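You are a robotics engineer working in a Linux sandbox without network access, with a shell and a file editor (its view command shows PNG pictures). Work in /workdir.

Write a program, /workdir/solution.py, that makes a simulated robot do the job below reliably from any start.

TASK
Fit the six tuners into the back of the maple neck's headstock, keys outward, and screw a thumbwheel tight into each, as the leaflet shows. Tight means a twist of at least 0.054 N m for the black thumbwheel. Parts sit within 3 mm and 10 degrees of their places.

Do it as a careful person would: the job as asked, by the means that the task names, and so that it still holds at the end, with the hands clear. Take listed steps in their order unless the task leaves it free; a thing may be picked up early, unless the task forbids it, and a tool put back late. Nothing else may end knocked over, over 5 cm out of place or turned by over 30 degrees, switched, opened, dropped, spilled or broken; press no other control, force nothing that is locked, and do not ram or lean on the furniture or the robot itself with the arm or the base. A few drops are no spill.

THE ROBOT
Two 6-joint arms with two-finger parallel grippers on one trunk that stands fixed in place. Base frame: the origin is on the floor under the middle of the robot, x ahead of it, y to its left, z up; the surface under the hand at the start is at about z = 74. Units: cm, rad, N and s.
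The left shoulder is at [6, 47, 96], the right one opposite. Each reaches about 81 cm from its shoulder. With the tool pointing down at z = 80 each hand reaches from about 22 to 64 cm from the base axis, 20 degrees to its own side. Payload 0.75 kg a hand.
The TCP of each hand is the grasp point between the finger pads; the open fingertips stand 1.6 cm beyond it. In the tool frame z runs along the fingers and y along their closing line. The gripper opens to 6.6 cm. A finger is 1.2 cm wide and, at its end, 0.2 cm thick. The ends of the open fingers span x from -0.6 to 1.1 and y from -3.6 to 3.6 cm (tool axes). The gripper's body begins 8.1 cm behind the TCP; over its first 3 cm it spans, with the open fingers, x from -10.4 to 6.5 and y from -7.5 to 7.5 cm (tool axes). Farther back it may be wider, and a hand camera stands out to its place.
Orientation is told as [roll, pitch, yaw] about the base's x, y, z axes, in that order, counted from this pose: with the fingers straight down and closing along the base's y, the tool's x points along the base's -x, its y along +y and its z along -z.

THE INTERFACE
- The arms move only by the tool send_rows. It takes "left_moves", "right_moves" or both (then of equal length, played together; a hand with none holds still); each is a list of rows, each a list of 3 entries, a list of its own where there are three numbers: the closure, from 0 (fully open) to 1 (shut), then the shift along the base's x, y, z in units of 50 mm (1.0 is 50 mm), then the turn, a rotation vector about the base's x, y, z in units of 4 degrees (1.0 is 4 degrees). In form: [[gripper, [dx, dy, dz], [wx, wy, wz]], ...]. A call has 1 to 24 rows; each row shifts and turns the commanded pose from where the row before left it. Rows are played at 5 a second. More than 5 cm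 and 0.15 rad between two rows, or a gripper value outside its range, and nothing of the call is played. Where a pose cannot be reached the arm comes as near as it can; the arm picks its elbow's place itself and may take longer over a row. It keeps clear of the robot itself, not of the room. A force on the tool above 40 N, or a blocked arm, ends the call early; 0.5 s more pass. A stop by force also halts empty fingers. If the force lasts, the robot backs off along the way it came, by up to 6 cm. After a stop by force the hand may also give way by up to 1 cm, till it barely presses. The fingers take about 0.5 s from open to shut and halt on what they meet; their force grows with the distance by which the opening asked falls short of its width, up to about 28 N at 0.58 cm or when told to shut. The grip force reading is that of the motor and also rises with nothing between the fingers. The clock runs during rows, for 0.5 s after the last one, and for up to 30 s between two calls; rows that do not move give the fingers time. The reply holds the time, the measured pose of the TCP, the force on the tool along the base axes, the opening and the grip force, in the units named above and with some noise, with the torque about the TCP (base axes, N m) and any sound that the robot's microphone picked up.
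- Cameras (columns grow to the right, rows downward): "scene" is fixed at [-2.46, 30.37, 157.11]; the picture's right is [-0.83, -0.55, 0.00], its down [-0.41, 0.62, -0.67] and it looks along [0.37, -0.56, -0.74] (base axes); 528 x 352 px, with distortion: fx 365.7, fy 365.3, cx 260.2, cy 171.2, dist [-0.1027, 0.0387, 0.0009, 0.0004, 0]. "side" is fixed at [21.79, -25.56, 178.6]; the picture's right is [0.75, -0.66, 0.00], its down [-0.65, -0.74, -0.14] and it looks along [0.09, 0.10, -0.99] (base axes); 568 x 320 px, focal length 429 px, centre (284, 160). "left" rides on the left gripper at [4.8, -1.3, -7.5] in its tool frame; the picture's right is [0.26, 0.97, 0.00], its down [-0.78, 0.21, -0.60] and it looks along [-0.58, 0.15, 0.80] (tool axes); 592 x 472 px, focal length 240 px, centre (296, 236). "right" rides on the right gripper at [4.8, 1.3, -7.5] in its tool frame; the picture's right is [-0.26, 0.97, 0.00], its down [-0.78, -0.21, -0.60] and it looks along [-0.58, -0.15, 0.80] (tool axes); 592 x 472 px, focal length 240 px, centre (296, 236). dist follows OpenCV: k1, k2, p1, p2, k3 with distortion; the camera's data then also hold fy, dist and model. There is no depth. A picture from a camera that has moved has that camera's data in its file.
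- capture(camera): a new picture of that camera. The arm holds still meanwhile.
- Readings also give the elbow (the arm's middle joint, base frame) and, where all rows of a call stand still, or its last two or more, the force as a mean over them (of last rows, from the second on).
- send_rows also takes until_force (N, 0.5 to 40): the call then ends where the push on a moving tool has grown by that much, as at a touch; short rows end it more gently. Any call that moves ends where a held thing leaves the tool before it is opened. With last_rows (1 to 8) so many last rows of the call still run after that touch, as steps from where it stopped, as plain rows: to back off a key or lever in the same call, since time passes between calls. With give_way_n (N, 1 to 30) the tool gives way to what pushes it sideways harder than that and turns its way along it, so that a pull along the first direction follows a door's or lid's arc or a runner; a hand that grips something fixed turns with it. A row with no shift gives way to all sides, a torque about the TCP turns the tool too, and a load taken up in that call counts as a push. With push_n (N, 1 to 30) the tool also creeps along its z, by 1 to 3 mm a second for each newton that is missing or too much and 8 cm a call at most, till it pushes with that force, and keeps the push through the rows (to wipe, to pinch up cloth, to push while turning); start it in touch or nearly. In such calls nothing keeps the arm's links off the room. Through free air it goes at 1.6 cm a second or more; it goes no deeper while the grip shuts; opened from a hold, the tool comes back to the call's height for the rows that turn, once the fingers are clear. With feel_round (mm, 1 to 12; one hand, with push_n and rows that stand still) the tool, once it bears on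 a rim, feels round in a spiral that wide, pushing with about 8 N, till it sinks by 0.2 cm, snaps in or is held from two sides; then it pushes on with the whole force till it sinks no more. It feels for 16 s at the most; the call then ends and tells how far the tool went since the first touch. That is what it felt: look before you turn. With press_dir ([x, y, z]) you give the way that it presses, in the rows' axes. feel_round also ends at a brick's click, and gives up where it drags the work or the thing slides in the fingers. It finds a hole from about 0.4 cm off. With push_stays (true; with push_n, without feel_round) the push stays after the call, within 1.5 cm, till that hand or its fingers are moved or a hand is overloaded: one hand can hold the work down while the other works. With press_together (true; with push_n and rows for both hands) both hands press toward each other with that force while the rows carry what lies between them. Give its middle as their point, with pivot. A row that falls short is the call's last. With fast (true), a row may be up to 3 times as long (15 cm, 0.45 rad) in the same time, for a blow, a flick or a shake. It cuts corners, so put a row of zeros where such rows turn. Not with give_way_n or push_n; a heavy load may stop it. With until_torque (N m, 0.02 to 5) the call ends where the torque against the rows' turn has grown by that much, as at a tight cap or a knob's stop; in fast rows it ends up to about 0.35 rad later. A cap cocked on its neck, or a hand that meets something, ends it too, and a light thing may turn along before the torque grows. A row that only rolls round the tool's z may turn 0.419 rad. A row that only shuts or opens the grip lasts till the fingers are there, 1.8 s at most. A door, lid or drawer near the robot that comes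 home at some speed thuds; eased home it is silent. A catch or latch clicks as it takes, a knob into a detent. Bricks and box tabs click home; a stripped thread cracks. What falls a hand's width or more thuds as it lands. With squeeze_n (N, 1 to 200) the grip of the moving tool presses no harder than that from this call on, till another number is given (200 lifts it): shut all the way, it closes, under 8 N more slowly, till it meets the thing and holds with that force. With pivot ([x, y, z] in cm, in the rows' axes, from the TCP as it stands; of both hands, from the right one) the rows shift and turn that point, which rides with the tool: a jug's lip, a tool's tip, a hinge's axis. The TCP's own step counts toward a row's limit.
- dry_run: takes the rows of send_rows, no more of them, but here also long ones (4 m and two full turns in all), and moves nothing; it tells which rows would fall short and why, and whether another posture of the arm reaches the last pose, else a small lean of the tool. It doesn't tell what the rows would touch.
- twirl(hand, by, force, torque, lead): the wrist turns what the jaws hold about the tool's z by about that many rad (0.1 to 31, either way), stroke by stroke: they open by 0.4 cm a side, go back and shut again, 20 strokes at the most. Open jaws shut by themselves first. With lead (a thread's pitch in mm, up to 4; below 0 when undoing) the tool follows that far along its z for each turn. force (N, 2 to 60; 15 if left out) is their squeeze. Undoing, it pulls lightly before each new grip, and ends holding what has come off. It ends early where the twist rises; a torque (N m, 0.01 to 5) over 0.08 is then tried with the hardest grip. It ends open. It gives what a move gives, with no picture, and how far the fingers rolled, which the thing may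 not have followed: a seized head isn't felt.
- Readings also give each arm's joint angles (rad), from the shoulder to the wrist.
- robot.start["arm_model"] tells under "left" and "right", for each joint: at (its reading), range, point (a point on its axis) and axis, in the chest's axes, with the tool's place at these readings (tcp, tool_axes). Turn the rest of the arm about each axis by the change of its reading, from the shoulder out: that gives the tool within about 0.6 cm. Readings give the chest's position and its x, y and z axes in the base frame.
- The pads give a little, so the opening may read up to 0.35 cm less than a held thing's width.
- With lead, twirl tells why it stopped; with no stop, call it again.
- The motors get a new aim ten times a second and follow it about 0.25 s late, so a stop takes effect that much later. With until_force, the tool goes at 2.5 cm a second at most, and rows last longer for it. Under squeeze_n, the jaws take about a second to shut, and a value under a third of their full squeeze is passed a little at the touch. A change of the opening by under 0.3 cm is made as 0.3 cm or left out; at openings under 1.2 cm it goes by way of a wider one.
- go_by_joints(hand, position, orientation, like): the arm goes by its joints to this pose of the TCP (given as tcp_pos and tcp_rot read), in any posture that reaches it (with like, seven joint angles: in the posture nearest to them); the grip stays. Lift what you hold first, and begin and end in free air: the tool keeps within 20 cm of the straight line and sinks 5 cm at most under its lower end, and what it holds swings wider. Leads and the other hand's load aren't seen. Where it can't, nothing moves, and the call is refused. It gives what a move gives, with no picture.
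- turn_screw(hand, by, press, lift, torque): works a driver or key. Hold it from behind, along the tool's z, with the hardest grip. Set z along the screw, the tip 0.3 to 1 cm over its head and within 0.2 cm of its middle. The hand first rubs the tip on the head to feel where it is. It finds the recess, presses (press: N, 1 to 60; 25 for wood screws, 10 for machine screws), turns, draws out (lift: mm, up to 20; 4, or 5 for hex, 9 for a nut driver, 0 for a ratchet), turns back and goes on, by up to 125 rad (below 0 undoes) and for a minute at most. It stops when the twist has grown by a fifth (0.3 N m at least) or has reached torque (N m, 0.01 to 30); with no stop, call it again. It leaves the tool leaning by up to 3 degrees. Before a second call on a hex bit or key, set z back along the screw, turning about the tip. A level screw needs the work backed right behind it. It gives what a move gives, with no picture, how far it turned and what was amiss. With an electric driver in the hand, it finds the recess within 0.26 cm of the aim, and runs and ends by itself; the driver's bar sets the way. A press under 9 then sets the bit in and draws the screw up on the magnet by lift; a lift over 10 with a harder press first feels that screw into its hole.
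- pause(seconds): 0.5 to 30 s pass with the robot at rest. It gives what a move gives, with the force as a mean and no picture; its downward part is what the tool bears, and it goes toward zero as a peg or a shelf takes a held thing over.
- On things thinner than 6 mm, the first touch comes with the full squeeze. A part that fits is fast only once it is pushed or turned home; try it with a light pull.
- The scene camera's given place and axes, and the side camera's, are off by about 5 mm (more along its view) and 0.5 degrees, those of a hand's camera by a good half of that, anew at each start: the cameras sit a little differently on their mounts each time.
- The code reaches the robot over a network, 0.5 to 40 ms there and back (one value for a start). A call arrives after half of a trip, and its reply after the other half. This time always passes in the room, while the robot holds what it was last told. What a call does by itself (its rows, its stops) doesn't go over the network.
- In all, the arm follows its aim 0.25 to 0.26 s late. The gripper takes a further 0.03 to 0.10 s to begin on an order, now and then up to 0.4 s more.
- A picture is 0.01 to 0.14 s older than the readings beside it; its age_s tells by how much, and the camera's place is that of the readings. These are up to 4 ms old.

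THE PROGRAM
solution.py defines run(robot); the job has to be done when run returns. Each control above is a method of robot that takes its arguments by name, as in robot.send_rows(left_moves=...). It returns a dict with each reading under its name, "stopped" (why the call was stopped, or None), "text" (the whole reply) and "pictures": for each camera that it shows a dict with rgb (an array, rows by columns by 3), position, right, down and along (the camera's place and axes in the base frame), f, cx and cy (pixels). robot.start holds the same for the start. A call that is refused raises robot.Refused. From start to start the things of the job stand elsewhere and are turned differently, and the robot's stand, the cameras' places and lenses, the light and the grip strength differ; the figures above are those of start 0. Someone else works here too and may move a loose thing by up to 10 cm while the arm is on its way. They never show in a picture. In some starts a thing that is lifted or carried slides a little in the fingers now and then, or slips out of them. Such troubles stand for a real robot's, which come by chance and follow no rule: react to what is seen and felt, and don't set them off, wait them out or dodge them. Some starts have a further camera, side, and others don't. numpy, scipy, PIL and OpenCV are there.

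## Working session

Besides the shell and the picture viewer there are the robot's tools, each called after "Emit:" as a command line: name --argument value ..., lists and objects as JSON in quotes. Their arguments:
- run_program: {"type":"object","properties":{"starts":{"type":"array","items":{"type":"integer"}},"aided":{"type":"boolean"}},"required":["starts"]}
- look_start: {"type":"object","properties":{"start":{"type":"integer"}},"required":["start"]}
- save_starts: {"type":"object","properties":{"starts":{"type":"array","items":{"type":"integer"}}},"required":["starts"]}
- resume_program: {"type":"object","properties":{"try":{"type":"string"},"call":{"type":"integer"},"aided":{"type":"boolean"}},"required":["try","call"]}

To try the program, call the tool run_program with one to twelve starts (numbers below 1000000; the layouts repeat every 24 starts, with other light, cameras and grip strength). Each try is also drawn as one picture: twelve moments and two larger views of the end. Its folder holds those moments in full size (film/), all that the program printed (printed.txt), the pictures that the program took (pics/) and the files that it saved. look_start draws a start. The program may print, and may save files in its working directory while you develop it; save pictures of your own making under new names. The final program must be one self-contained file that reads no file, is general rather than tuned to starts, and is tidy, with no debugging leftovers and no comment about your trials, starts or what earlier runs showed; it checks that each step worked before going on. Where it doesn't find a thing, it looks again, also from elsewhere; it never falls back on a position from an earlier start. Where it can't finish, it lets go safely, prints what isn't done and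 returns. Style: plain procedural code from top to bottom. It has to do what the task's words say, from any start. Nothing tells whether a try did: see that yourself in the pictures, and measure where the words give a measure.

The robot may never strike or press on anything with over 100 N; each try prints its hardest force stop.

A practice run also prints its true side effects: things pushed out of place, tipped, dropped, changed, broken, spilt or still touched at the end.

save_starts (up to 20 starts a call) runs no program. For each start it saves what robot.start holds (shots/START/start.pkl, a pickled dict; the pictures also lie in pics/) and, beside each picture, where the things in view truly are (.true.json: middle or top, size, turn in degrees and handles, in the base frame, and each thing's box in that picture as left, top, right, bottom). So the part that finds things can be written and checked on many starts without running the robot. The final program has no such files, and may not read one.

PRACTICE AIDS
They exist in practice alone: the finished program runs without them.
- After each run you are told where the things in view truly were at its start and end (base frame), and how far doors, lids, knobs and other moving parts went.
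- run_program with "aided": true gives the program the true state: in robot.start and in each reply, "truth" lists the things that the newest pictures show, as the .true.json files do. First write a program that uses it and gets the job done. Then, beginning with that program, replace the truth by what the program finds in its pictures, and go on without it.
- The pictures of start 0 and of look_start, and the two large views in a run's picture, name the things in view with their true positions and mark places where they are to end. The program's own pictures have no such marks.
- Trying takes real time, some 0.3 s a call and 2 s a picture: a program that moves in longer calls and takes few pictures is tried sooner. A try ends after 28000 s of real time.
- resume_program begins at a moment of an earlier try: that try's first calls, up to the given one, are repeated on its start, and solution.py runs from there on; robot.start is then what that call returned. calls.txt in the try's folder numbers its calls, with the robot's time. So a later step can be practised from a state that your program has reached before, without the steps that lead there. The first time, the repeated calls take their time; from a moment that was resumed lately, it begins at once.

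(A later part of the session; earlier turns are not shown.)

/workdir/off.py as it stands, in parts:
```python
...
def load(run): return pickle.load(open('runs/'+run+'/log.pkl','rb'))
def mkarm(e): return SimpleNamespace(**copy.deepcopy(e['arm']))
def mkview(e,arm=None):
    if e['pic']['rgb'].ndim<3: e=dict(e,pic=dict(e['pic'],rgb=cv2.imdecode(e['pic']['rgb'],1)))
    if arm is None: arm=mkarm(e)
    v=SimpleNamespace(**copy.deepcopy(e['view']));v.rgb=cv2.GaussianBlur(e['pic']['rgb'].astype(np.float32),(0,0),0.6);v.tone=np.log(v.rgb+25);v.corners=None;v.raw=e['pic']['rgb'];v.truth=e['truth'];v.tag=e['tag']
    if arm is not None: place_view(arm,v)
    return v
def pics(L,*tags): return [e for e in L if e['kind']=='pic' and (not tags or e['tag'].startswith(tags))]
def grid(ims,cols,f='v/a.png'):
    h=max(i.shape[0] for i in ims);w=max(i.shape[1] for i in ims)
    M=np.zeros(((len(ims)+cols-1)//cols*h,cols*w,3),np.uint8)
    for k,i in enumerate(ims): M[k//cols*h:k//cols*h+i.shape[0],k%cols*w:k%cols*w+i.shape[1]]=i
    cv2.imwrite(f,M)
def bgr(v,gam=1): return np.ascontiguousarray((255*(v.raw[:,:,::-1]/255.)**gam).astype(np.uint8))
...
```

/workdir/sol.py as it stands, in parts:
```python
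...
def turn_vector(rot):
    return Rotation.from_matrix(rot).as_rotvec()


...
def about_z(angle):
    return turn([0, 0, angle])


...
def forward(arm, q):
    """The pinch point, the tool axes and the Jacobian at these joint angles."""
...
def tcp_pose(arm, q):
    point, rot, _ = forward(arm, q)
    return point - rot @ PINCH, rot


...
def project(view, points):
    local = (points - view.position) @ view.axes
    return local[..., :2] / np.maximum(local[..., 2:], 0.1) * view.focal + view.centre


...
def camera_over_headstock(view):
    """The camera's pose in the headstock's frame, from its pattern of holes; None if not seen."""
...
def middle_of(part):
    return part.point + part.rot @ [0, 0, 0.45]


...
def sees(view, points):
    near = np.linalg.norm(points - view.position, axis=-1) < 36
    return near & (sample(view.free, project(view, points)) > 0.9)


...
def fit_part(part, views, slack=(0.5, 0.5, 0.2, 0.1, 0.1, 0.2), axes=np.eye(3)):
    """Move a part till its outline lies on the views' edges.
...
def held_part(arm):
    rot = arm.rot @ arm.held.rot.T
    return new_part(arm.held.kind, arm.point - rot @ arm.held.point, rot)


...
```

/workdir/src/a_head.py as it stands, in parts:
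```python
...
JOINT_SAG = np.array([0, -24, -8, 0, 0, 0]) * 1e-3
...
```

View /workdir/v/a.png

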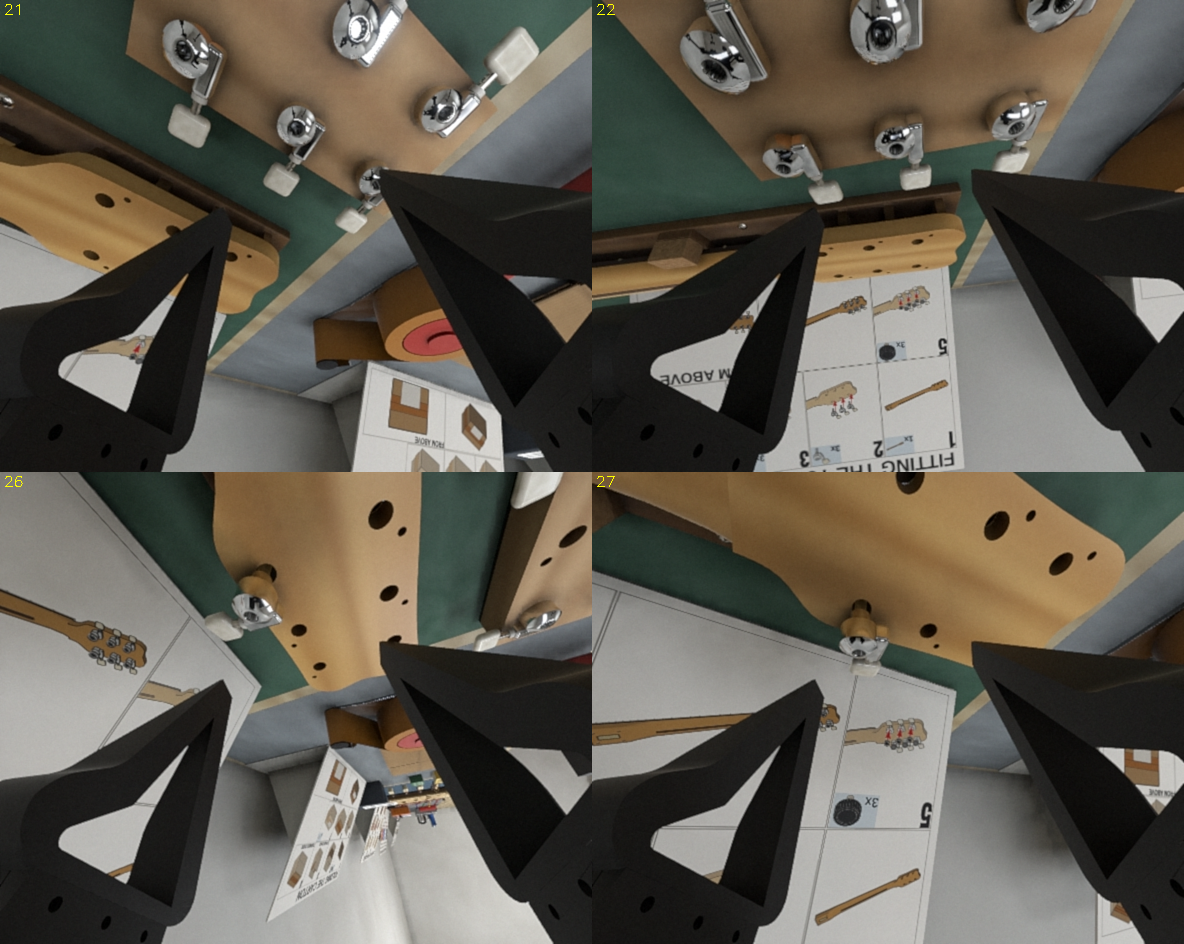

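```bash
cd /workdir; cat > t41.py <<'E'
from off import *
def landmarks(L,nmax):
    b=[e for e in L if e['kind']=='mark'][0]['bench'];arm=mkarm([e for e in L if e['kind']=='mark'][0]);P=[e for e in pics(L) if e['n']<=nmax]
    return b,arm,P
for run in sys.argv[1:]:
    L=load(run);b,arm,P=landmarks(L,48)
    print(run,'mount',arm.mount[0]-arm.given_mount[0],np.degrees(turn_vector(arm.mount[1]@arm.given_mount[1].T)))
    for e in P[:8]:
        v=mkview(e,arm);s=camera_over_headstock(v)
        if s: print('  ',(v.position-b.head.rot@s[0]-b.head.point).round(2),np.degrees(turn_vector(v.axes@(b.head.rot@s[1]).T)).round(2),v.q.round(2))
    for e in P[8:]:
        v=mkview(e,arm);o=[]
        for p in b.loose:
            if sees(v,middle_of(p)[None])[0]:
                f=fit_part(p,[v],(.3,.3,.01,.01,.01,.05));o.append(f"{p.kind[0]}{f.score:.2f}({(f.point-p.point)[0]*10:.0f},{(f.point-p.point)[1]*10:.0f})")
        print(e['n'],' '.join(o))
E
python3 t41.py 023_start4 023_start12
python3 - <<'E'
from off import *
L=load('023_start0');P=pics(L,'survey');v=mkview(P[11]);im=bgr(v)
for y in (-60,-65,-70):
    pts=project(v,np.array([[x,y,74.] for x in range(26,60)]))
    for p in pts: cv2.circle(im,tuple(int(a) for a in p),1,(0,0,255),-1)
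P=pics(L,'inspect');ims=[im]
for e in P[3:6]:
    v=mkview(e);im=bgr(v)
    for y in (-60,-65,-70):
        for p in project(v,np.array([[x,y,74.] for x in range(26,70)])): cv2.circle(im,tuple(int(a) for a in p),1,(0,0,255),-1)
    ims.append(im)
grid(ims,2)
E
```

```text
023_start4 mount [ 0.272 -0.125  0.081] [ 0.245 -0.07  -0.001]
   [0.01 0.02 0.02] [-0.12  0.02 -0.  ] [ 0.7   0.89  0.68 -0.    1.45 -0.01]
   [ 0.01 -0.02 -0.  ] [0.06 0.04 0.06] [ 0.72  0.98  0.76  0.01  1.06 -0.01]
   [ 0.06  0.   -0.  ] [ 0.03 -0.02  0.08] [ 0.82  0.98  0.75 -0.32  1.12  0.88]
   [0.01 0.09 0.05] [-0.07  0.02  0.1 ] [ 0.94  0.82  1.24 -0.91  0.8   1.52]
   [-0.05  0.07  0.03] [0.05 0.02 0.03] [ 0.72  0.65  1.55  0.03  0.15 -0.04]
   [-0.02 -0.06 -0.04] [0.1  0.03 0.03] [ 0.63  1.    0.69  0.31  1.18 -0.87]
   [-0.   -0.    0.01] [-0.01  0.07 -0.01] [ 0.73  0.64  1.23 -0.    0.84  0.  ]
20 b0.79(1,-1) t0.89(0,-0) t0.73(0,-1)
22 b0.80(0,0) t0.69(0,1) b0.75(1,-0) t0.68(0,0) b0.78(0,-0) t0.66(1,0)
24 b0.65(-0,1) b0.72(-0,-0) t0.58(-0,1) b0.70(-0,1) t0.59(1,1)
26 b0.71(0,-2) t0.76(-1,-0) b0.96(1,-2) t0.62(-0,-1) b0.78(0,-1) t0.79(-0,-1)
28 b0.61(-1,-2) t0.66(-2,-1) b0.72(-1,-2) w0.94(1,-0) b0.70(-1,-1) t0.75(-1,-0)
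30 w0.95(0,-0) b0.53(-0,1) t0.60(-0,2) b0.73(-1,0) b0.64(-1,2) t0.50(1,2) w0.91(1,0)
32 w0.86(-1,-0) w0.91(1,-0) w0.94(1,0) b0.64(-1,0) w0.70(1,1) w0.87(0,-0)
34 t0.67(-1,-1) b0.72(-1,-2) w0.92(-0,-0) b0.71(-2,-1) w0.93(2,-1) t0.48(-0,-0)
36 w0.85(-1,0) w0.92(1,-0) t0.59(-2,1)
38 w0.91(-1,0) w0.94(-0,0) w0.92(-0,-0) w0.80(-1,0)
40 w0.92(-2,0) w0.84(-2,-0) w0.70(-0,1) w0.86(-2,0)
42 w0.86(-3,0) w0.90(-1,-0)
44 t0.76(-1,-1) t0.66(-2,-2) b0.76(-1,-1)
46 b0.70(0,-2) t0.81(-1,-0) t0.66(-1,-1) b0.81(-1,-1) t0.83(-0,-1)
48 t0.77(-1,0) b0.88(-0,-1) t0.68(-1,-0) b0.89(-0,-0) t0.68(0,-0)
023_start12 mount [-0.002  0.044 -0.22 ] [ 0.073  0.076 -0.032]
   [ 0.03  0.02 -0.  ] [-0.01  0.02 -0.04] [ 0.7   0.9   0.66  0.    1.46 -0.  ]
   [ 0.01  0.02 -0.03] [-0.04 -0.01 -0.04] [ 0.71  1.04  0.64  0.    1.11 -0.01]
   [-0.01 -0.04  0.01] [-0.   -0.04 -0.03] [ 0.8   1.04  0.65 -0.31  1.17  0.86]
   [-0.06 -0.01  0.04] [ 0.12 -0.02  0.09] [ 0.92  0.85  1.18 -0.9   0.81  1.49]
   [ 0.   -0.05  0.02] [-0.08 -0.1  -0.11] [ 0.71  0.69  1.5   0.04  0.18 -0.05]
   [-0.01 -0.01 -0.01] [ 0.02 -0.03  0.03] [ 0.49  0.9   1.05  0.86  0.91 -1.47]
   [-0.02  0.03  0.01] [0.07 0.01 0.01] [ 0.6   1.01  0.69  0.37  1.13 -0.92]
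   [-0.   -0.02  0.03] [ 0.02 -0.01  0.04] [ 0.71  0.69  1.16  0.    0.87 -0.  ]
20 t0.67(-0,-0) b0.65(-0,-0)
22 t0.76(-1,0) t0.73(-0,0) b0.77(-1,-0) b0.63(-0,0)
24 t0.70(0,0) t0.54(1,1) b0.81(-0,0) t0.70(-0,0) b0.64(-0,-0) b0.60(1,1)
26 t0.83(-0,-0) t0.64(0,0) b0.69(0,-0)
28 t0.79(0,-0) w0.96(-1,0) b0.68(1,-1) t0.83(-0,-0) b0.70(-0,-0) b0.69(1,-0)
30 w0.96(-0,-0) t0.60(1,2) w0.85(-1,1) b0.72(0,0) t0.62(-0,1) b0.68(1,1)
32 w0.97(0,0) w0.89(-0,0) t0.55(2,2) w0.96(-1,0) w0.85(2,2) b0.70(1,1) t0.48(1,2) w0.92(-1,3) b0.68(2,2)
34 t0.69(1,-0) w0.94(-0,0) b0.68(2,-2) t0.70(1,-0) w0.97(-0,0) b0.74(0,-0)
36 w0.98(0,0) t0.76(1,-1) w0.98(-0,0) w0.95(0,-0) b0.79(1,-0)
38 w0.96(0,0) w0.97(0,0) w0.95(-0,1) w0.84(2,1)
40 w0.88(0,-1) w0.96(0,-1) w0.91(0,-0)
42 w0.93(1,-0) w0.89(0,-1) w0.95(1,-1)
44 t0.83(-0,0) t0.64(0,1) b0.74(1,-1) b0.57(-0,1)
46 t0.93(-0,-0) t0.69(-0,-0) b0.83(-1,-1) t0.90(-1,-0)
48 t0.78(0,0) w0.75(-1,-1) b0.94(-0,-1) t0.82(-0,0) b0.67(0,-2) b0.89(1,1)
```

View /workdir/v/a.png

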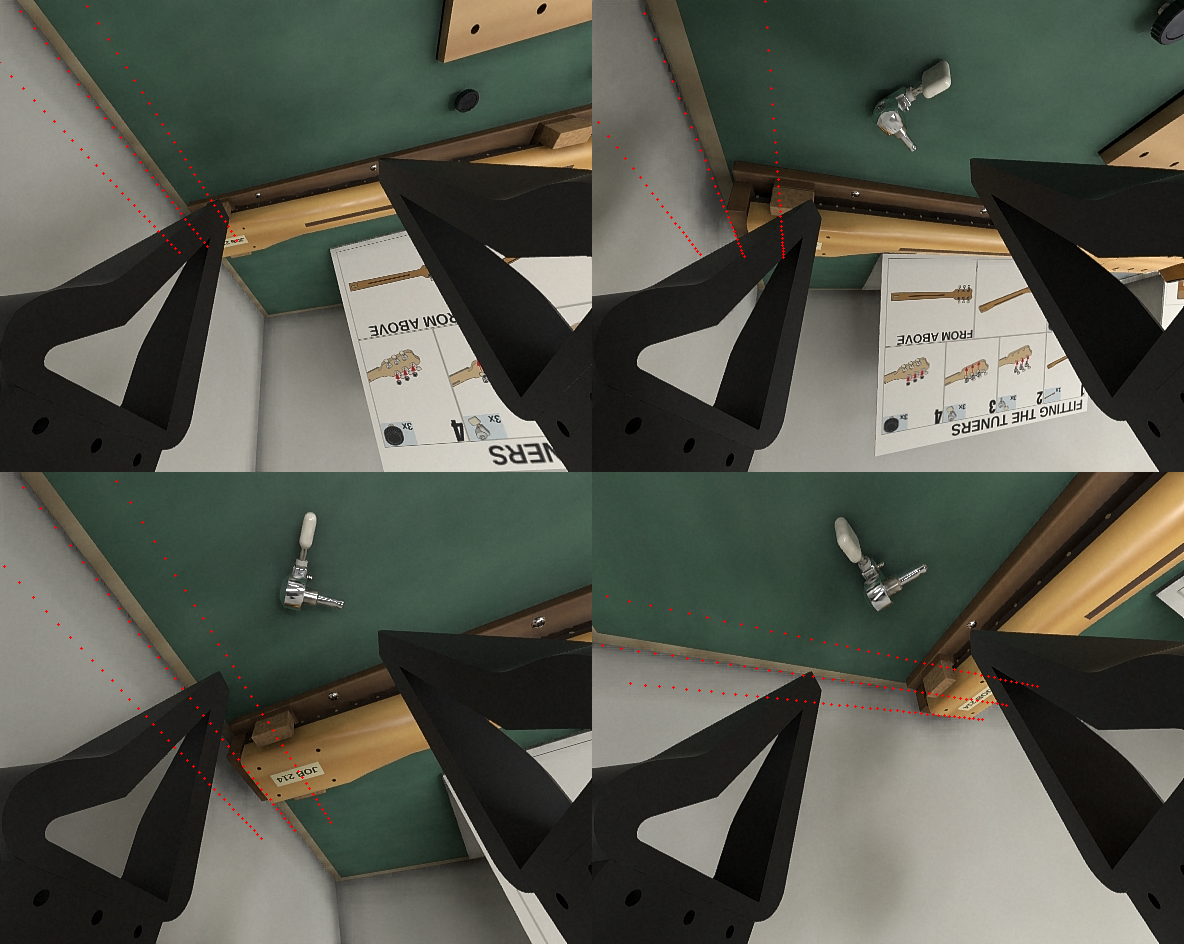

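```bash
cd /workdir; cat > t42.py <<'E'
from off import *
L=load(sys.argv[1]);a,b=int(sys.argv[2]),int(sys.argv[3]);prev=None
for e in L:
    if e['kind']=='go' and a<=e['n']<=b:
        A=mkarm(e);s=''
        if A.held is not None:
            p=held_part(A);c=p.point+(p.rot@[-.4,1.45*(1 if p.kind=='treble' else -1),-.6] if p.kind!='wheel' else 0);last=c
            s=f"part{p.point.round(2)} r{np.degrees(turn_vector(p.rot@about_z(np.pi/2))).round(0)}"
        else: c=A.point
        t=min(e['truth'],key=lambda t:np.linalg.norm(t['centre']-c))
        print(e['n'],e['tag'][:5],s or A.point.round(2),'dq',((A.q-prev.q)*1000).round() if prev else '','lead',((A.aim-A.q-JOINT_SAG)*1000).round(),'o',A.opening,t['centre'],t['yaw'],t['tilt']);prev=A
E
python3 t42.py 023_start4 62 76; python3 t42.py 023_start4 150 168; python3 t42.py 023_start12 60 76;python3 t42.py 023_start12 102 113
```

```text
63 carry part[ 57.03 -10.09  81.67] r[ 0.  0. -0.] dq  lead [ -0.   7. -14.   2.   7.  -8.] o 2.22 [58.5, -8.8, 81.1] -90.0 0
65 lower part[57.13 -9.82 81.55] r[0. 0. 0.] dq [ -1.   1.   7.   2. -25.  -9.] lead [ 4. -1. -9. -8.  3.  1.] o 2.22 [58.5, -8.5, 80.9] -90.0 1
66 lower part[57.19 -9.76 80.69] r[ 1. -1.  1.] dq [  0.   0.  38. -27. -58.  31.] lead [ -1.  -0. -12.  -0.  10.  -5.] o 2.22 [58.6, -8.4, 80.1] -89.0 2
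67 lower part[57.15 -9.78 79.97] r[ 2. -1.  1.] dq [ -2.  -0.  30. -12. -43.  16.] lead [-2.  0. -7.  1.  3. -3.] o 2.22 [58.6, -8.5, 79.4] -89.0 3
68 lower part[57.28 -9.79 79.89] r[ 2. -2.  1.] dq [ -2.   0.   5.  -4. -13.  -1.] lead [-2. -0. -2.  2.  0. -2.] o 2.22 [58.7, -8.5, 79.3] -88.0 3
69 lower part[57.26 -9.82 79.76] r[ 2. -2.  1.] dq [-2.  0.  3.  5. -5.  4.] lead [-0. -0.  1. -3.  1.  2.] o 2.22 [58.7, -8.5, 79.2] -89.0 3
70 lower part[57.34 -9.83 79.52] r[ 3. -2.  1.] dq [ -0.  -1.  16. -18. -25.  15.] lead [ -1.   1.  10.   1. -10.   2.] o 2.22 [58.8, -8.5, 79.0] -89.0 4
71 lower part[57.38 -9.82 79.52] r[ 3. -2.  2.] dq [ -2.  -3.   7.  -1. -12.  -1.] lead [  1.   3.  16.   3. -14.   3.] o 2.22 [58.8, -8.5, 79.0] -89.0 4
72 lower part[57.38 -9.84 79.52] r[ 3. -3.  2.] dq [ -2.  -5.  11.  -1. -14.   2.] lead [  2.   5.  18.   4. -13.   8.] o 2.22 [58.8, -8.5, 79.0] -88.0 4
73 let_g part[57.16 -9.83 79.14] r[ 4. -2.  2.] dq [ -0.  -1.  14.   3. -15.   7.] lead [2. 6. 4. 1. 2. 1.] o 2.94 [58.8, -8.4, 78.5] -84.0 19
74 let_g [57.42 -9.68 80.65] dq [  4.  -1. -36.  20.  64. -21.] lead [  3.   1. -11.   1.   7.  -4.] o 2.94 [58.8, -8.4, 78.6] -84.0 19
75 let_g [57.53 -9.61 81.91] dq [  4.  -2. -48.  17.  69. -20.] lead [ 3.  2. -7.  1.  3. -8.] o 2.94 [58.8, -8.4, 78.6] -84.0 19
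76 revie [56.65 -8.46 84.06] dq [ -179.    97.  -306.   808.   340. -1940.] lead [-5. -3. -3.  9.  1. -2.] o 6.6 [58.8, -8.4, 78.6] -84.0 19
150 carry part[56.93 -1.94 81.41] r[ 0.  1. -0.] dq  lead [ -2.   4. -13.  -7.   5.  -2.] o 2.22 [58.3, -0.7, 80.7] -90.0 1
152 lower part[57.19 -1.76 81.59] r[ 0. -0.  0.] dq [ -4.   1.  -1.  -2. -18.   7.] lead [-2. -1. -9. -9.  6.  2.] o 2.22 [58.6, -0.5, 80.9] -90.0 1
153 lower part[57.22 -1.74 81.6 ] r[ 0. -0.  0.] dq [-0.  1. -3.  1.  0.  0.] lead [ -1.  -1.  -4. -12.   6.   2.] o 2.22 [58.6, -0.5, 80.9] -90.0 1
154 lower part[57.14 -1.88 81.21] r[-0. -0.  0.] dq [  0.  -2.  18. -10. -10.   9.] lead [ -2.   2. -18.  -4.  16.  -7.] o 2.22 [58.6, -0.6, 80.5] -90.0 0
155 lower part[57.05 -2.   81.18] r[-0.  0. -0.] dq [-0.  2. -6.  8. 13. -2.] lead [ -1.  -2. -10.  -2.  11.  -5.] o 2.22 [58.5, -0.8, 80.4] -90.0 1
156 lower part[57.18 -1.93 81.86] r[ 0.  0. -1.] dq [  0.  -1. -19.   4.  17.  -2.] lead [ 2.  1.  2. -7. -6. -3.] o 2.22 [58.6, -0.7, 81.1] -91.0 1
157 lower part[56.96 -1.92 80.91] r[0. 0. 0.] dq [  0.   0.  30.  -6. -28.   7.] lead [  1.  -0. -11.  -2.   7. -10.] o 2.22 [58.4, -0.7, 80.2] -90.0 1
158 lower part[57.03 -1.81 80.35] r[ 0. -0.  1.] dq [ -1.   3.  17. -12. -29.   9.] lead [ -3.  -3. -13.  -2.   9.  -4.] o 2.22 [58.5, -0.6, 79.6] -89.0 1
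159 lower part[57.08 -1.85 80.36] r[ 0. -0.  1.] dq [-0. -2.  4. -5. -3. 10.] lead [ -3.   2. -17.   1.  11.  -7.] o 2.22 [58.5, -0.6, 79.6] -90.0 1
160 lower part[57.1 -1.9 80.4] r[ 0. -0.  0.] dq [-0.  0. -1. -1.  3.  3.] lead [ -3.  -0. -22.   2.  12. -10.] o 2.22 [58.6, -0.6, 79.7] -90.0 1
161 lower part[57.14 -1.83 79.57] r[ 1. -0.  1.] dq [ -4.   3.  21.  -2. -37.   9.] lead [-2. -3. -9. -7.  8. -1.] o 2.22 [58.6, -0.6, 78.9] -89.0 2
162 lower part[57.22 -1.75 79.56] r[ 1. -1.  1.] dq [  1.  -6.  20. -28. -22.  27.] lead [ -3.   6. -10.   2.   7.  -5.] o 2.22 [58.7, -0.5, 78.9] -89.0 2
163 lower part[57.21 -1.74 79.55] r[ 2. -1.  1.] dq [ 0. -1.  3. -3. -2. 11.] lead [-6.  1.  0.  5. -5. -8.] o 2.22 [58.7, -0.5, 78.9] -89.0 2
164 lower part[57.22 -1.73 79.53] r[ 2. -1.  2.] dq [ -3.  -9.  20.  -2. -22.  -3.] lead [-6.  9. -7.  7.  3. -5.] o 2.22 [58.7, -0.4, 78.9] -88.0 3
165 let_g part[57.27 -1.86 79.41] r[ 2. -1.  2.] dq [-4. -0.  1.  9. -2.  1.] lead [-2.  9. -9. -3.  5. -7.] o 2.94 [58.6, -0.5, 78.0] -89.0 0
166 let_g [57.66 -1.87 80.55] dq [  1.  -0. -17.  17.  34. -17.] lead [  4.   0. -23.   2.  16. -12.] o 2.94 [58.6, -0.5, 78.0] -89.0 0
167 let_g [57.71 -1.72 82.21] dq [  5.  -4. -50.  23.  61. -41.] lead [  5.   4. -24.  -1.  14.  -7.] o 2.94 [58.6, -0.5, 78.0] -89.0 0
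168 revie [56.49 -3.57 84.1 ] dq [ -291.    -1.  -141.  1187.   240. -2242.] lead [-2. -0. -7.  2. -2.  1.] o 6.6 [58.6, -0.5, 78.0] -89.0 0
60 carry part[56.06 -8.66 81.46] r[-0.  1. -0.] dq  lead [  1. -10.  15. -10. -12.   8.] o 2.26 [58.5, -8.7, 80.9] -91.0 0
62 lower part[56.2  -8.48 81.61] r[-0. -0.  0.] dq [ 0. -0. -4.  0. -5.  6.] lead [ 0.  0.  6.  0. -8.  2.] o 2.26 [58.6, -8.5, 81.1] -91.0 0
63 lower part[56.09 -8.47 81.45] r[-0. -0.  0.] dq [-0.  0.  3.  5. -1. -0.] lead [ 0. -0.  5.  0.  2.  2.] o 2.26 [58.5, -8.5, 80.9] -91.0 0
64 lower part[56.01 -8.43 80.79] r[ 0. -0.  0.] dq [ -0.   1.  23.  -5. -32.  10.] lead [ -1.  -1.  11.  -5. -11.   6.] o 2.26 [58.4, -8.4, 80.3] -90.0 1
65 lower part[56.04 -8.43 80.79] r[ 0. -0.  0.] dq [-0. -0.  1. -2. -3.  2.] lead [ -3.   0.  17.  -7. -19.   5.] o 2.24 [58.5, -8.4, 80.3] -90.0 1
66 lower part[56.09 -8.54 80.46] r[ 1. -0.  1.] dq [ -4.   0.  11.   2. -17.  -2.] lead [ -0.  -0.  12. -11. -10.   7.] o 2.24 [58.5, -8.5, 79.9] -90.0 1
67 lower part[56.   -8.59 79.7 ] r[ 1. -1.  1.] dq [ -1.   1.  28. -11. -37.  12.] lead [ -0.  -1.  12. -13. -14.  15.] o 2.24 [58.4, -8.6, 79.2] -90.0 2
68 lower part[56.12 -8.54 79.34] r[ 2. -2.  1.] dq [ -2.  -6.  34. -22. -51.  28.] lead [-0.  6.  2. -3. -3.  8.] o 2.24 [58.5, -8.5, 78.9] -89.0 3
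69 lower part[56.14 -8.55 79.33] r[ 2. -2.  1.] dq [ 1. -0.  3. -6. -3.  8.] lead [ -2.   0.   8.   3. -13.   1.] o 2.24 [58.5, -8.5, 78.9] -90.0 3
70 lower part[56.14 -8.53 79.33] r[ 2. -2.  1.] dq [-1. -1.  1.  5. -3. -3.] lead [ -2.   1.  13.   4. -21.   3.] o 2.24 [58.5, -8.5, 78.9] -90.0 3
71 lower part[56.37 -8.54 79.27] r[ 4. -3.  2.] dq [ -7. -11.  31.  -9. -51.   6.] lead [  2.  11.   8.   2. -11.   6.] o 2.26 [58.6, -8.4, 78.7] -89.0 8
72 lower part[56.36 -8.54 79.24] r[ 4. -3.  2.] dq [ -2.  -7.  18.  -5. -23.   6.] lead [  5.   7.  13.   3. -14.  12.] o 2.26 [58.5, -8.4, 78.7] -89.0 8
73 lower part[56.2  -8.55 78.67] r[ 5. -3.  2.] dq [ -3.  -1.  25.  -2. -36.  11.] lead [ 8.  1.  9.  0. -4. 11.] o 2.26 [58.4, -8.4, 78.1] -89.0 9
74 let_g part[55.96 -8.24 78.72] r[ 5. -3.  2.] dq [ 6. -1.  0. -0.  1.  7.] lead [ 2.  2.  9.  1. -5.  4.] o 2.94 [58.4, -8.5, 78.0] -90.0 0
75 let_g [56.06 -8.06 80.32] dq [  6.  -1. -39.  23.  70. -24.] lead [ 1.  1. -3. -2. -1.  1.] o 2.94 [58.4, -8.5, 78.0] -90.0 0
76 let_g [56.23 -8.08 81.35] dq [  1.  -1. -41.  14.  59. -17.] lead [ 2.  1. -5. -1.  3. -4.] o 2.94 [58.4, -8.5, 78.0] -90.0 0
102 carry part[56.06 -4.56 81.65] r[-0.  0. -0.] dq  lead [ -1.  -7.  16. -10. -11.  10.] o 2.26 [58.6, -4.5, 81.0] -91.0 1
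104 lower part[56.06 -4.53 80.64] r[0. 0. 0.] dq [ -3.   1.  33.  -5. -47.  16.] lead [  1.  -1.  17. -15. -10.  13.] o 2.26 [58.6, -4.5, 80.1] -90.0 0
105 lower part[56.   -4.62 79.64] r[ 1. -0.  0.] dq [ -0.   1.  37. -21. -43.  27.] lead [  1.  -1.  14. -11. -11.   9.] o 2.26 [58.5, -4.6, 79.1] -90.0 1
106 lower part[56.01 -4.56 79.66] r[ 1. -0.  1.] dq [-0. -0.  0.  1. -4. -4.] lead [  1.   0.  13. -15. -13.  13.] o 2.26 [58.5, -4.5, 79.1] -90.0 1
107 lower part[56.24 -4.44 79.49] r[ 1. -1.  1.] dq [ -0.  -1.  15. -20. -30.  13.] lead [ -0.   1.  20.  -5. -15.  17.] o 2.24 [58.6, -4.4, 78.9] -89.0 2
108 lower part[56.24 -4.44 79.49] r[ 2. -1.  1.] dq [ -2.  -5.  11.   3. -12.  10.] lead [  1.   5.  19.   1. -10.  16.] o 2.24 [58.6, -4.4, 78.9] -89.0 3
109 lower part[56.23 -4.46 79.49] r[ 2. -1.  1.] dq [-1. -3.  7. -1. -6.  5.] lead [  2.   3.  23.   2. -12.  11.] o 2.24 [58.6, -4.4, 78.9] -89.0 3
110 let_g part[55.99 -4.58 79.15] r[ 2. -1.  1.] dq [ 1. -1. 11.  3. -2.  3.] lead [  1.   4.  12.  -1. -10.   8.] o 2.94 [58.6, -4.3, 78.5] -82.0 19
111 let_g [56.37 -4.36 80.88] dq [  1.  -1. -34.  18.  47. -22.] lead [ 4.  1.  1. -5.  1.  3.] o 2.94 [58.6, -4.3, 78.5] -82.0 19
112 let_g [56.22 -4.39 81.78] dq [  6.  -1. -35.   8.  57. -16.] lead [ 3.  1. -2. -2. -0. -2.] o 2.94 [58.6, -4.3, 78.5] -82.0 19
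113 revie [55.75 -4.79 83.74] dq [ -238.    46.  -194.   941.   229. -2065.] lead [-3. -1. -7.  7.  1. -2.] o 6.59 [58.6, -4.3, 78.5] -82.0 19
```

```bash
cd /workdir; cat > t43.py <<'E'
from off import *
for run in sys.argv[1:]:
    L=[e for e in load(run) if e['kind']=='go'][:450];R=[]
    for a,b in zip(L,L[1:]):
        if b['n']-a['n']>2 or not b['arm']['aim_known']: continue
        if b['tag'] in('find_headstock','survey','inspect','review','carry'): 
            R.append((b['n'],b['arm']['q'],b['arm']['aim']-b['arm']['q'],b['arm']['way'],b['arm']['q']-a['arm']['q']))
    print(run,len(R))
    Q=np.array([r[1] for r in R]);D=np.array([r[2] for r in R])*1000;W=np.array([r[3] for r in R]);N=np.array([r[0] for r in R])
    bend=Q[:,2]-.196
    # cartesian offset of wrist as regressors
    A=mkarm(L[-1]);J=np.array([np.linalg.inv(forward(A,q)[2]) for q in Q])
    for j in range(6):
        X=np.c_[np.ones(len(Q)),W[:,j]];c=np.linalg.lstsq(X,D[:,j],rcond=None)[0];s0=np.std(D[:,j]-X@c)
        X2=np.c_[X,1/np.sin(bend/2)-2,np.sin(Q[:,1])-.7,np.sin(Q[:,1]+Q[:,2]+Q[:,4]*np.cos(Q[:,3]))];c2=np.linalg.lstsq(X2,D[:,j],rcond=None)[0]
        print('  ',j,c.round(1),round(s0,1),c2.round(1),round(np.std(D[:,j]-X2@c2),1))
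E
python3 t43.py 020_start1 023_start4 023_start12; python3 - <<'E'
from off import *
for run in ('020_start1','023_start4','023_start12'):
    L=[e for e in load(run) if e['kind']=='go'];print(L[0]['arm']['shoulder'])
    for e in L[5:100:12]:
        print((np.delete(e['rd']['right_joint angles'],2)-e['arm']['q'])*1000,e['rd']['right_joint angles'][2],e['arm']['q'][2].round(2))
E
```

```text
020_start1 68
   0 [-0.8  2.3] 2.2 [-1.7  2.4  0.2 -1.9  2.2] 2.2
   1 [-25.4   2.3] 7.2 [-28.1   4.3   1.5 -23.3  -0.5] 4.1
   2 [-6.   2.6] 7.0 [-7.2  3.1  1.4 -3.7 -0.6] 6.9
   3 [1.4 3.4] 5.6 [  5.8   4.6   1.5  -2.7 -18.2] 4.8
   4 [-1.7 -0.1] 5.5 [-0.9  1.1 -1.6 -1.1  1.4] 5.3
   5 [-0.   1.5] 5.6 [-2.9  1.9  0.1 -4.3  8.6] 5.4
023_start4 372
   0 [-2.1  2.2] 4.4 [-1.8  2.  -0.4  3.   5. ] 4.3
   1 [-17.2  -0.7] 10.9 [-33.2   3.    5.3 -34.9   6.1] 4.7
   2 [-11.9   4.5] 6.3 [-12.5   4.4   0.5  -1.6  -0.5] 6.3
   3 [-1.5  0.5] 3.1 [-3.8  0.5 -0.3 -0.5 10.8] 3.1
   4 [4.7 0.3] 4.5 [  7.7   0.3  -0.4   2.2 -10.7] 4.4
   5 [-2.3  0.5] 5.4 [ 0.2  0.5 -0.4  2.7 -6.4] 5.3
023_start12 296
   0 [-5.8  2.7] 6.2 [ 1.9  2.4 -3.1 16.2 -2.6] 4.2
   1 [-25.2  -1.2] 12.9 [-40.1   2.9  -1.5 -24.5  20.6] 8.1
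   2 [-1.   1.3] 9.4 [  3.4   4.4   5.7   3.1 -13.9] 7.8
   3 [1.6 2.1] 4.8 [-3.   2.1  1.2 -5.1 10.8] 4.6
   4 [ 3.3 -1.1] 8.9 [  2.4   0.2  -0.2  -9.5 -14.7] 7.6
   5 [-7.3  1.7] 8.9 [  3.5   1.4  -1.7  17.9 -12.9] 6.7
[  6. -47.  96.]
[-0.121 -0.811 -0.316 -0.804  0.854  0.681] 0.0 1.17
[ 0.835  1.29  -0.823  0.005  2.53  -1.088] 0.0 2.45
[-0.164  1.481 -1.618  1.719  2.479 -2.492] 0.0 0.96
[-0.103  1.502 -1.921  2.502  2.598 -3.335] 0.0 1.09
[ 0.27  -0.787  0.654  1.442  1.459 -1.305] 0.0 1.55
[-0.392  0.159  0.862 -0.779 -0.857  0.454] 0.0 0.99
[-0.071  0.464 -1.529  2.306  1.418 -3.123] 0.0 1.28
[-0.051 -0.741  1.898  0.996  0.139 -0.964] 0.0 0.73
[  6. -47.  96.]
[-0.723  0.325 -1.735 -1.73   1.306  1.039] 0.0 1.15
[ 0.874  0.667 -0.82  -1.447  0.821  1.763] 0.0 2.45
[ 0.461  0.211 -1.304  0.687  2.171 -1.37 ] 0.0 1.37
[ 0.305 -0.893  1.756  0.932 -0.203 -2.981] 0.0 1.14
[-0.541  1.417 -0.973 -0.734  0.876 -1.466] 0.0 1.02
[-0.105  1.042 -2.707  2.297  2.741 -2.273] 0.0 0.98
[-0.456 -0.115 -2.777  0.859  1.914 -1.807] 0.0 1.13
[ 0.489  0.441  0.736  1.705 -1.513 -0.632] 0.0 1.76
[  6. -47.  96.]
[-0.123 -0.575 -1.556 -0.562  3.192 -0.417] 0.0 1.06
[ 0.859 -0.612 -1.56   0.226  3.364  1.878] 0.0 2.47
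[-0.575  0.203  0.423  1.497 -0.335 -2.949] 0.0 1.56
[ 1.047 -0.339 -0.49  -2.689  1.539  1.161] 0.0 1.12
[-0.714 -1.466  0.61   3.257 -0.433 -4.39 ] 0.0 1.82
[-0.915 -0.114 -1.782  2.158  0.326 -3.736] 0.0 0.86
[ 0.354  0.776  0.033  1.114  1.01  -1.367] 0.0 0.67
[-0.426 -0.036 -2.215 -0.892  2.035 -0.845] 0.0 0.91
```

```bash
cd /workdir; cat > t44.py <<'E'
from off import *
for run in sys.argv[1:]:
    L=[e for e in load(run) if e['kind']=='go'][:450];R=[]
    for b in L:
        if b['tag'] in('find_headstock','survey','inspect','review') and b['arm']['aim_known']:
            A=mkarm(b);p,r=tcp_pose(A,A.aim-JOINT_SAG);p2,r2=tcp_pose(A,A.q)
            R.append(np.r_[b['n'],(p-p2)*10,turn_vector(r@r2.T)*1000])
    R=np.array(R);print(run)
    for k in range(0,min(len(R),200),12): print('  ',R[k:k+12].mean(0).round(1),R[k:k+12,1:].std(0).round(1))
E
python3 t44.py 020_start1 023_start4 023_start12
```

```text
020_start1
   [14.  -0.4  0.5  1.5  0.6 -1.5  0.7] [1.3 0.9 2.4 2.2 2.9 3.2]
   [39.8 -0.6 -0.4 -2.9 -2.2  6.3 -0.6] [ 1.6  1.5  2.4  6.2 10.2  2.5]
   [101.5  -0.1   1.    2.6   5.1  -4.    1.8] [0.9 1.2 3.1 1.9 6.  2.9]
   [176.9   0.    0.    1.8   4.2  -3.    1.1] [0.9 1.3 3.5 4.3 5.  2.5]
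   [250.1   0.4  -0.7   1.4   2.    0.5   0.2] [1.4 1.4 2.9 6.6 6.2 2.1]
   [296.    1.8  -1.    4.3   7.2  -2.4  -4.8] [0.3 0.1 4.5 1.  8.  0.5]
023_start4
   [14.  -0.2  0.6  2.1  1.7 -1.4  0.3] [1.  0.8 2.8 3.  3.4 3.6]
   [40.2 -0.3 -0.  -1.5 -2.3  6.6 -0.3] [ 1.3  1.2  3.9  6.4 11.5  3.8]
   [98.   0.3  1.2  5.1  3.1 -6.8  1.1] [0.8 1.4 3.1 3.8 2.7 2.5]
   [169.2   0.1   0.4   1.4  -0.   -2.7   1.2] [1.7 1.3 3.4 5.2 5.6 3.9]
   [199.    0.2  -0.3  -1.1  -3.9   5.4   1. ] [ 1.5  1.3  3.2  6.  10.2  4.3]
   [223.   -0.6  -0.2  -1.5  -5.5   7.7   2. ] [1.3 1.3 3.5 6.5 9.8 3.2]
   [247.   -0.5   0.5  -1.5  -3.    6.9   0.9] [ 1.2  1.   3.8  6.1 11.6  2.8]
   [271.   -0.5  -0.1  -1.5  -4.    7.1   1.2] [1.6 1.  3.4 6.2 9.8 3.3]
   [295.    0.1  -0.   -1.7  -5.5   7.9   0.7] [ 1.6  0.8  3.3  5.6 10.3  3. ]
   [319.   -0.3   0.4  -1.   -4.5   7.1  -0.5] [ 1.6  0.9  3.1  5.3 11.   2.5]
   [343.    0.5   0.3  -1.1  -2.6   6.7   0.5] [ 1.8  1.2  3.7  5.8 10.3  4.1]
   [367.   -0.2  -0.7  -1.1  -5.3   7.6   0. ] [ 1.7  1.   4.   6.1 11.8  3.8]
   [391.    0.4  -0.5  -1.7  -3.7   7.5  -1.2] [ 1.7  0.9  3.   5.2 11.1  2.9]
   [415.    0.3  -1.   -1.3  -4.2   7.6   0.1] [ 1.5  1.4  3.7  6.5 10.3  3.5]
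   [439.    0.   -1.1  -1.4  -5.8   8.    0.9] [ 1.5  1.3  2.9  5.9 10.9  3.3]
   [463.   -0.1  -0.7  -1.6  -5.4   7.6   1.1] [ 1.6  1.1  3.4  6.2 10.8  2.5]
   [487.    0.2  -1.3  -1.4  -4.7   7.4   1.6] [ 1.4  1.7  3.2  5.5 11.2  3. ]
023_start12
   [14.  -0.4 -0.2  0.6  1.2 -0.7  0.5] [1.  1.1 2.4 3.9 3.3 2.4]
   [40.3 -1.  -0.8 -3.5 -3.1  6.7 -1. ] [1.5 1.5 2.4 6.1 9.3 2.6]
   [106.4  -0.3   0.5   1.4   3.3  -1.2   0.3] [1.4 0.8 3.4 4.2 7.  2.5]
   [167.8  -0.8  -0.9  -1.4  -0.2   4.5   0.1] [1.2 0.9 3.2 5.4 6.3 2. ]
   [201.7  -0.9  -1.4  -1.3   2.5   8.5   0.5] [ 2.3  0.9  5.4  5.8 13.2  2. ]
   [245.   -0.6  -2.   -2.2  -3.7   7.9  -0.2] [1.6 1.4 3.8 8.2 9.4 2.4]
   [269.   -0.6  -2.2  -2.2  -2.    8.9   0.1] [1.3 1.4 2.9 5.9 8.9 2.5]
   [293.   -0.9  -1.7  -1.9  -2.2  10.3   0.2] [ 1.6  1.4  3.2  5.6 10.8  2.7]
   [317.   -0.2  -2.   -2.3  -3.9   8.2   1.1] [ 1.5  1.6  3.3  7.2 10.9  2.1]
   [341.   -1.   -2.6  -2.3  -3.   10.5   0.2] [2.  1.  2.6 6.8 9.6 2.5]
   [365.   -1.4  -2.9  -1.   -3.5  10.4  -0.6] [ 1.2  1.2  3.3  6.1 11.2  2.6]
   [389.   -1.2  -3.4  -1.5  -4.6   9.6   0.9] [ 1.7  1.1  3.5  5.7 11.   2.2]
   [413.   -0.9  -4.   -1.2  -4.4  10.1  -0.6] [ 1.5  1.   3.   6.2 10.7  2.2]
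   [437.   -1.2  -3.4   0.2  -3.   10.5   0.8] [ 1.5  0.9  3.7  7.  10.7  1.7]
   [461.   -1.1  -4.2  -0.1  -4.2   9.6   1.2] [1.2 1.3 3.2 6.  9.4 3. ]
   [485.   -1.1  -4.4   0.1  -4.6  10.6   0.5] [ 1.5  1.4  3.2  6.7 10.7  3.4]
   [509.   -1.6  -3.9   0.8  -4.3  10.6   0.4] [ 1.5  1.   3.6  6.  11.1  2.8]
```

```bash
cd /workdir; cat > t45.py <<'E'
from off import *
R=[]
for run,nmax in (('020_start1',300),('023_start4',240),('023_start12',420),('023_start0',75),('018_start0',99),('018_start2',99),('018_start4',99),('018_start12',99),('018_start15',99),('018_start19',99)):
    L=[e for e in load(run) if e['kind']=='go']
    for k,(a,b) in enumerate(zip(L,L[1:])):
        if b.get('n',0)>nmax or not b['arm']['aim_known']: continue
        if b['tag'] in('find_headstock','survey','inspect','review','carry','head','tuner','wheel'):
            R.append((b['arm']['q'],b['arm']['aim']-b['arm']['q'],b['arm']['way'],b['arm']['q']-a['arm']['q']))
Q,D,W,M=[np.array(x) for x in zip(*R)];D=D*1000;print(len(Q))
re=np.sin(Q[:,1]+.196);rw=np.sin(Q[:,1]+Q[:,2]);p=Q[:,1]+Q[:,2]
rt=np.sin(p)*np.cos(Q[:,4])+np.cos(p)*np.sin(Q[:,4])*np.cos(Q[:,3])
t4=np.sin(p)*np.sin(Q[:,4])*np.sin(Q[:,3]);t5=np.cos(p)*np.sin(Q[:,4])+np.sin(p)*np.cos(Q[:,4])*np.cos(Q[:,3])
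o=np.ones(len(Q))
for j,F in ((0,[o]),(1,[o,re,rw,rt]),(1,[o,30*re+30*rw]),(2,[o,rw,rt]),(3,[o,t4]),(4,[o,t5]),(5,[o])):
    m=np.abs(M[:,j])>.03
    X=np.c_[np.transpose(F),W[:,j]];c=np.linalg.lstsq(X[m],D[m,j],rcond=None)[0]
    X2=np.c_[np.transpose(F),np.transpose(F)*W[:,j:j+1]];c2=np.linalg.lstsq(X2[m],D[m,j],rcond=None)[0]
    print(j,c.round(2),np.std((D[:,j]-X@c)[m]).round(1),'|',c2.round(2),np.std((D[:,j]-X2@c2)[m]).round(1),np.std(D[m,j]).round(1))
E
python3 t45.py
```

```text
534
0 [-1.05  2.08] 3.5 | [-1.05  2.08] 3.5 4.1
1 [ -6.32 -22.22  -3.02  -2.51   3.31] 4.7 | [  0.27 -18.1  -13.76  -4.41  -1.97   7.04   0.49   1.22] 4.3 8.5
1 [ 5.9  -0.63  2.71] 5.0 | [ 3.83 -0.61 -6.74  0.21] 4.4 8.5
2 [-2.18 -3.22 -0.22  3.21] 7.1 | [-16.47  11.77  -1.32  20.35 -18.08   0.58] 7.1 7.8
3 [0.83 8.98 1.92] 6.1 | [0.81 9.   1.92 0.11] 6.1 7.2
4 [-0.5  -2.8   0.63] 5.3 | [-0.31 -3.94  0.96 -2.04] 5.3 5.4
5 [-1.52  2.28] 7.0 | [-1.52  2.28] 7.0 7.3
```

```bash
cd /workdir; ls; ls src; wc -l src/*.py; cat b.sh; cat rs.py
```

```text
b.sh
e1.py
e10.py
e11.py
e12.py
e13.py
e2.py
e3.py
e4.py
e5.py
e6.py
e7.py
e8.py
e9.py
lib0.py
lib1.py
lib1_old.py
list.py
mk.py
mod0.py
mont.py
off.py
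pics
rs.py
runs
sh.py
sheet.py
shots
sol.py
solution.py
src
start0
t1.py
t10.py
t11.py
t2.py
t20.py
t21.py
t22.py
t23.py
t24.py
t25.py
t26.py
t27.py
t28.py
t29.py
t3.py
t30.py
t31.py
t32.py
t33.py
t34.py
t4.py
t40.py
t41.py
t42.py
t43.py
t44.py
t45.py
t5.py
t6.py
t7.py
t8.py
t9.py
v
vis0.py
a_head.py
b_arm.py
c_cam.py
d_parts.py
e_find.py
f_plan.py
g_look.py
h_work.py
x1.py
x2.py
x3.py
x4.py
z_dev.py
   60 src/a_head.py
  234 src/b_arm.py
  225 src/c_cam.py
   96 src/d_parts.py
  269 src/e_find.py
  153 src/f_plan.py
  107 src/g_look.py
  227 src/h_work.py
   27 src/x1.py
   11 src/x2.py
    8 src/x3.py
   23 src/x4.py
   83 src/z_dev.py
 1523 total
#!/bin/bash
# b.sh exp: dev build
cd /workdir/src; cat [a-h]_*.py z_dev.py $1.py > ../solution.py; cat [a-h]_*.py > ../sol.py
# rs.py run call exp : dev build that resumes from a mark
import sys,pickle,zlib,base64,os,sol
L=pickle.load(open(f'runs/{sys.argv[1]}/log.pkl','rb'));M=[e for e in L if e['kind']=='mark'];print([e['n'] for e in M])
e=[e for e in M if e['n']==int(sys.argv[2])][0]
os.system(f'./b.sh {sys.argv[3]}')
open('solution.py','a').write('\nBLOB=%r\n'%base64.b64encode(zlib.compress(pickle.dumps(e))))
```

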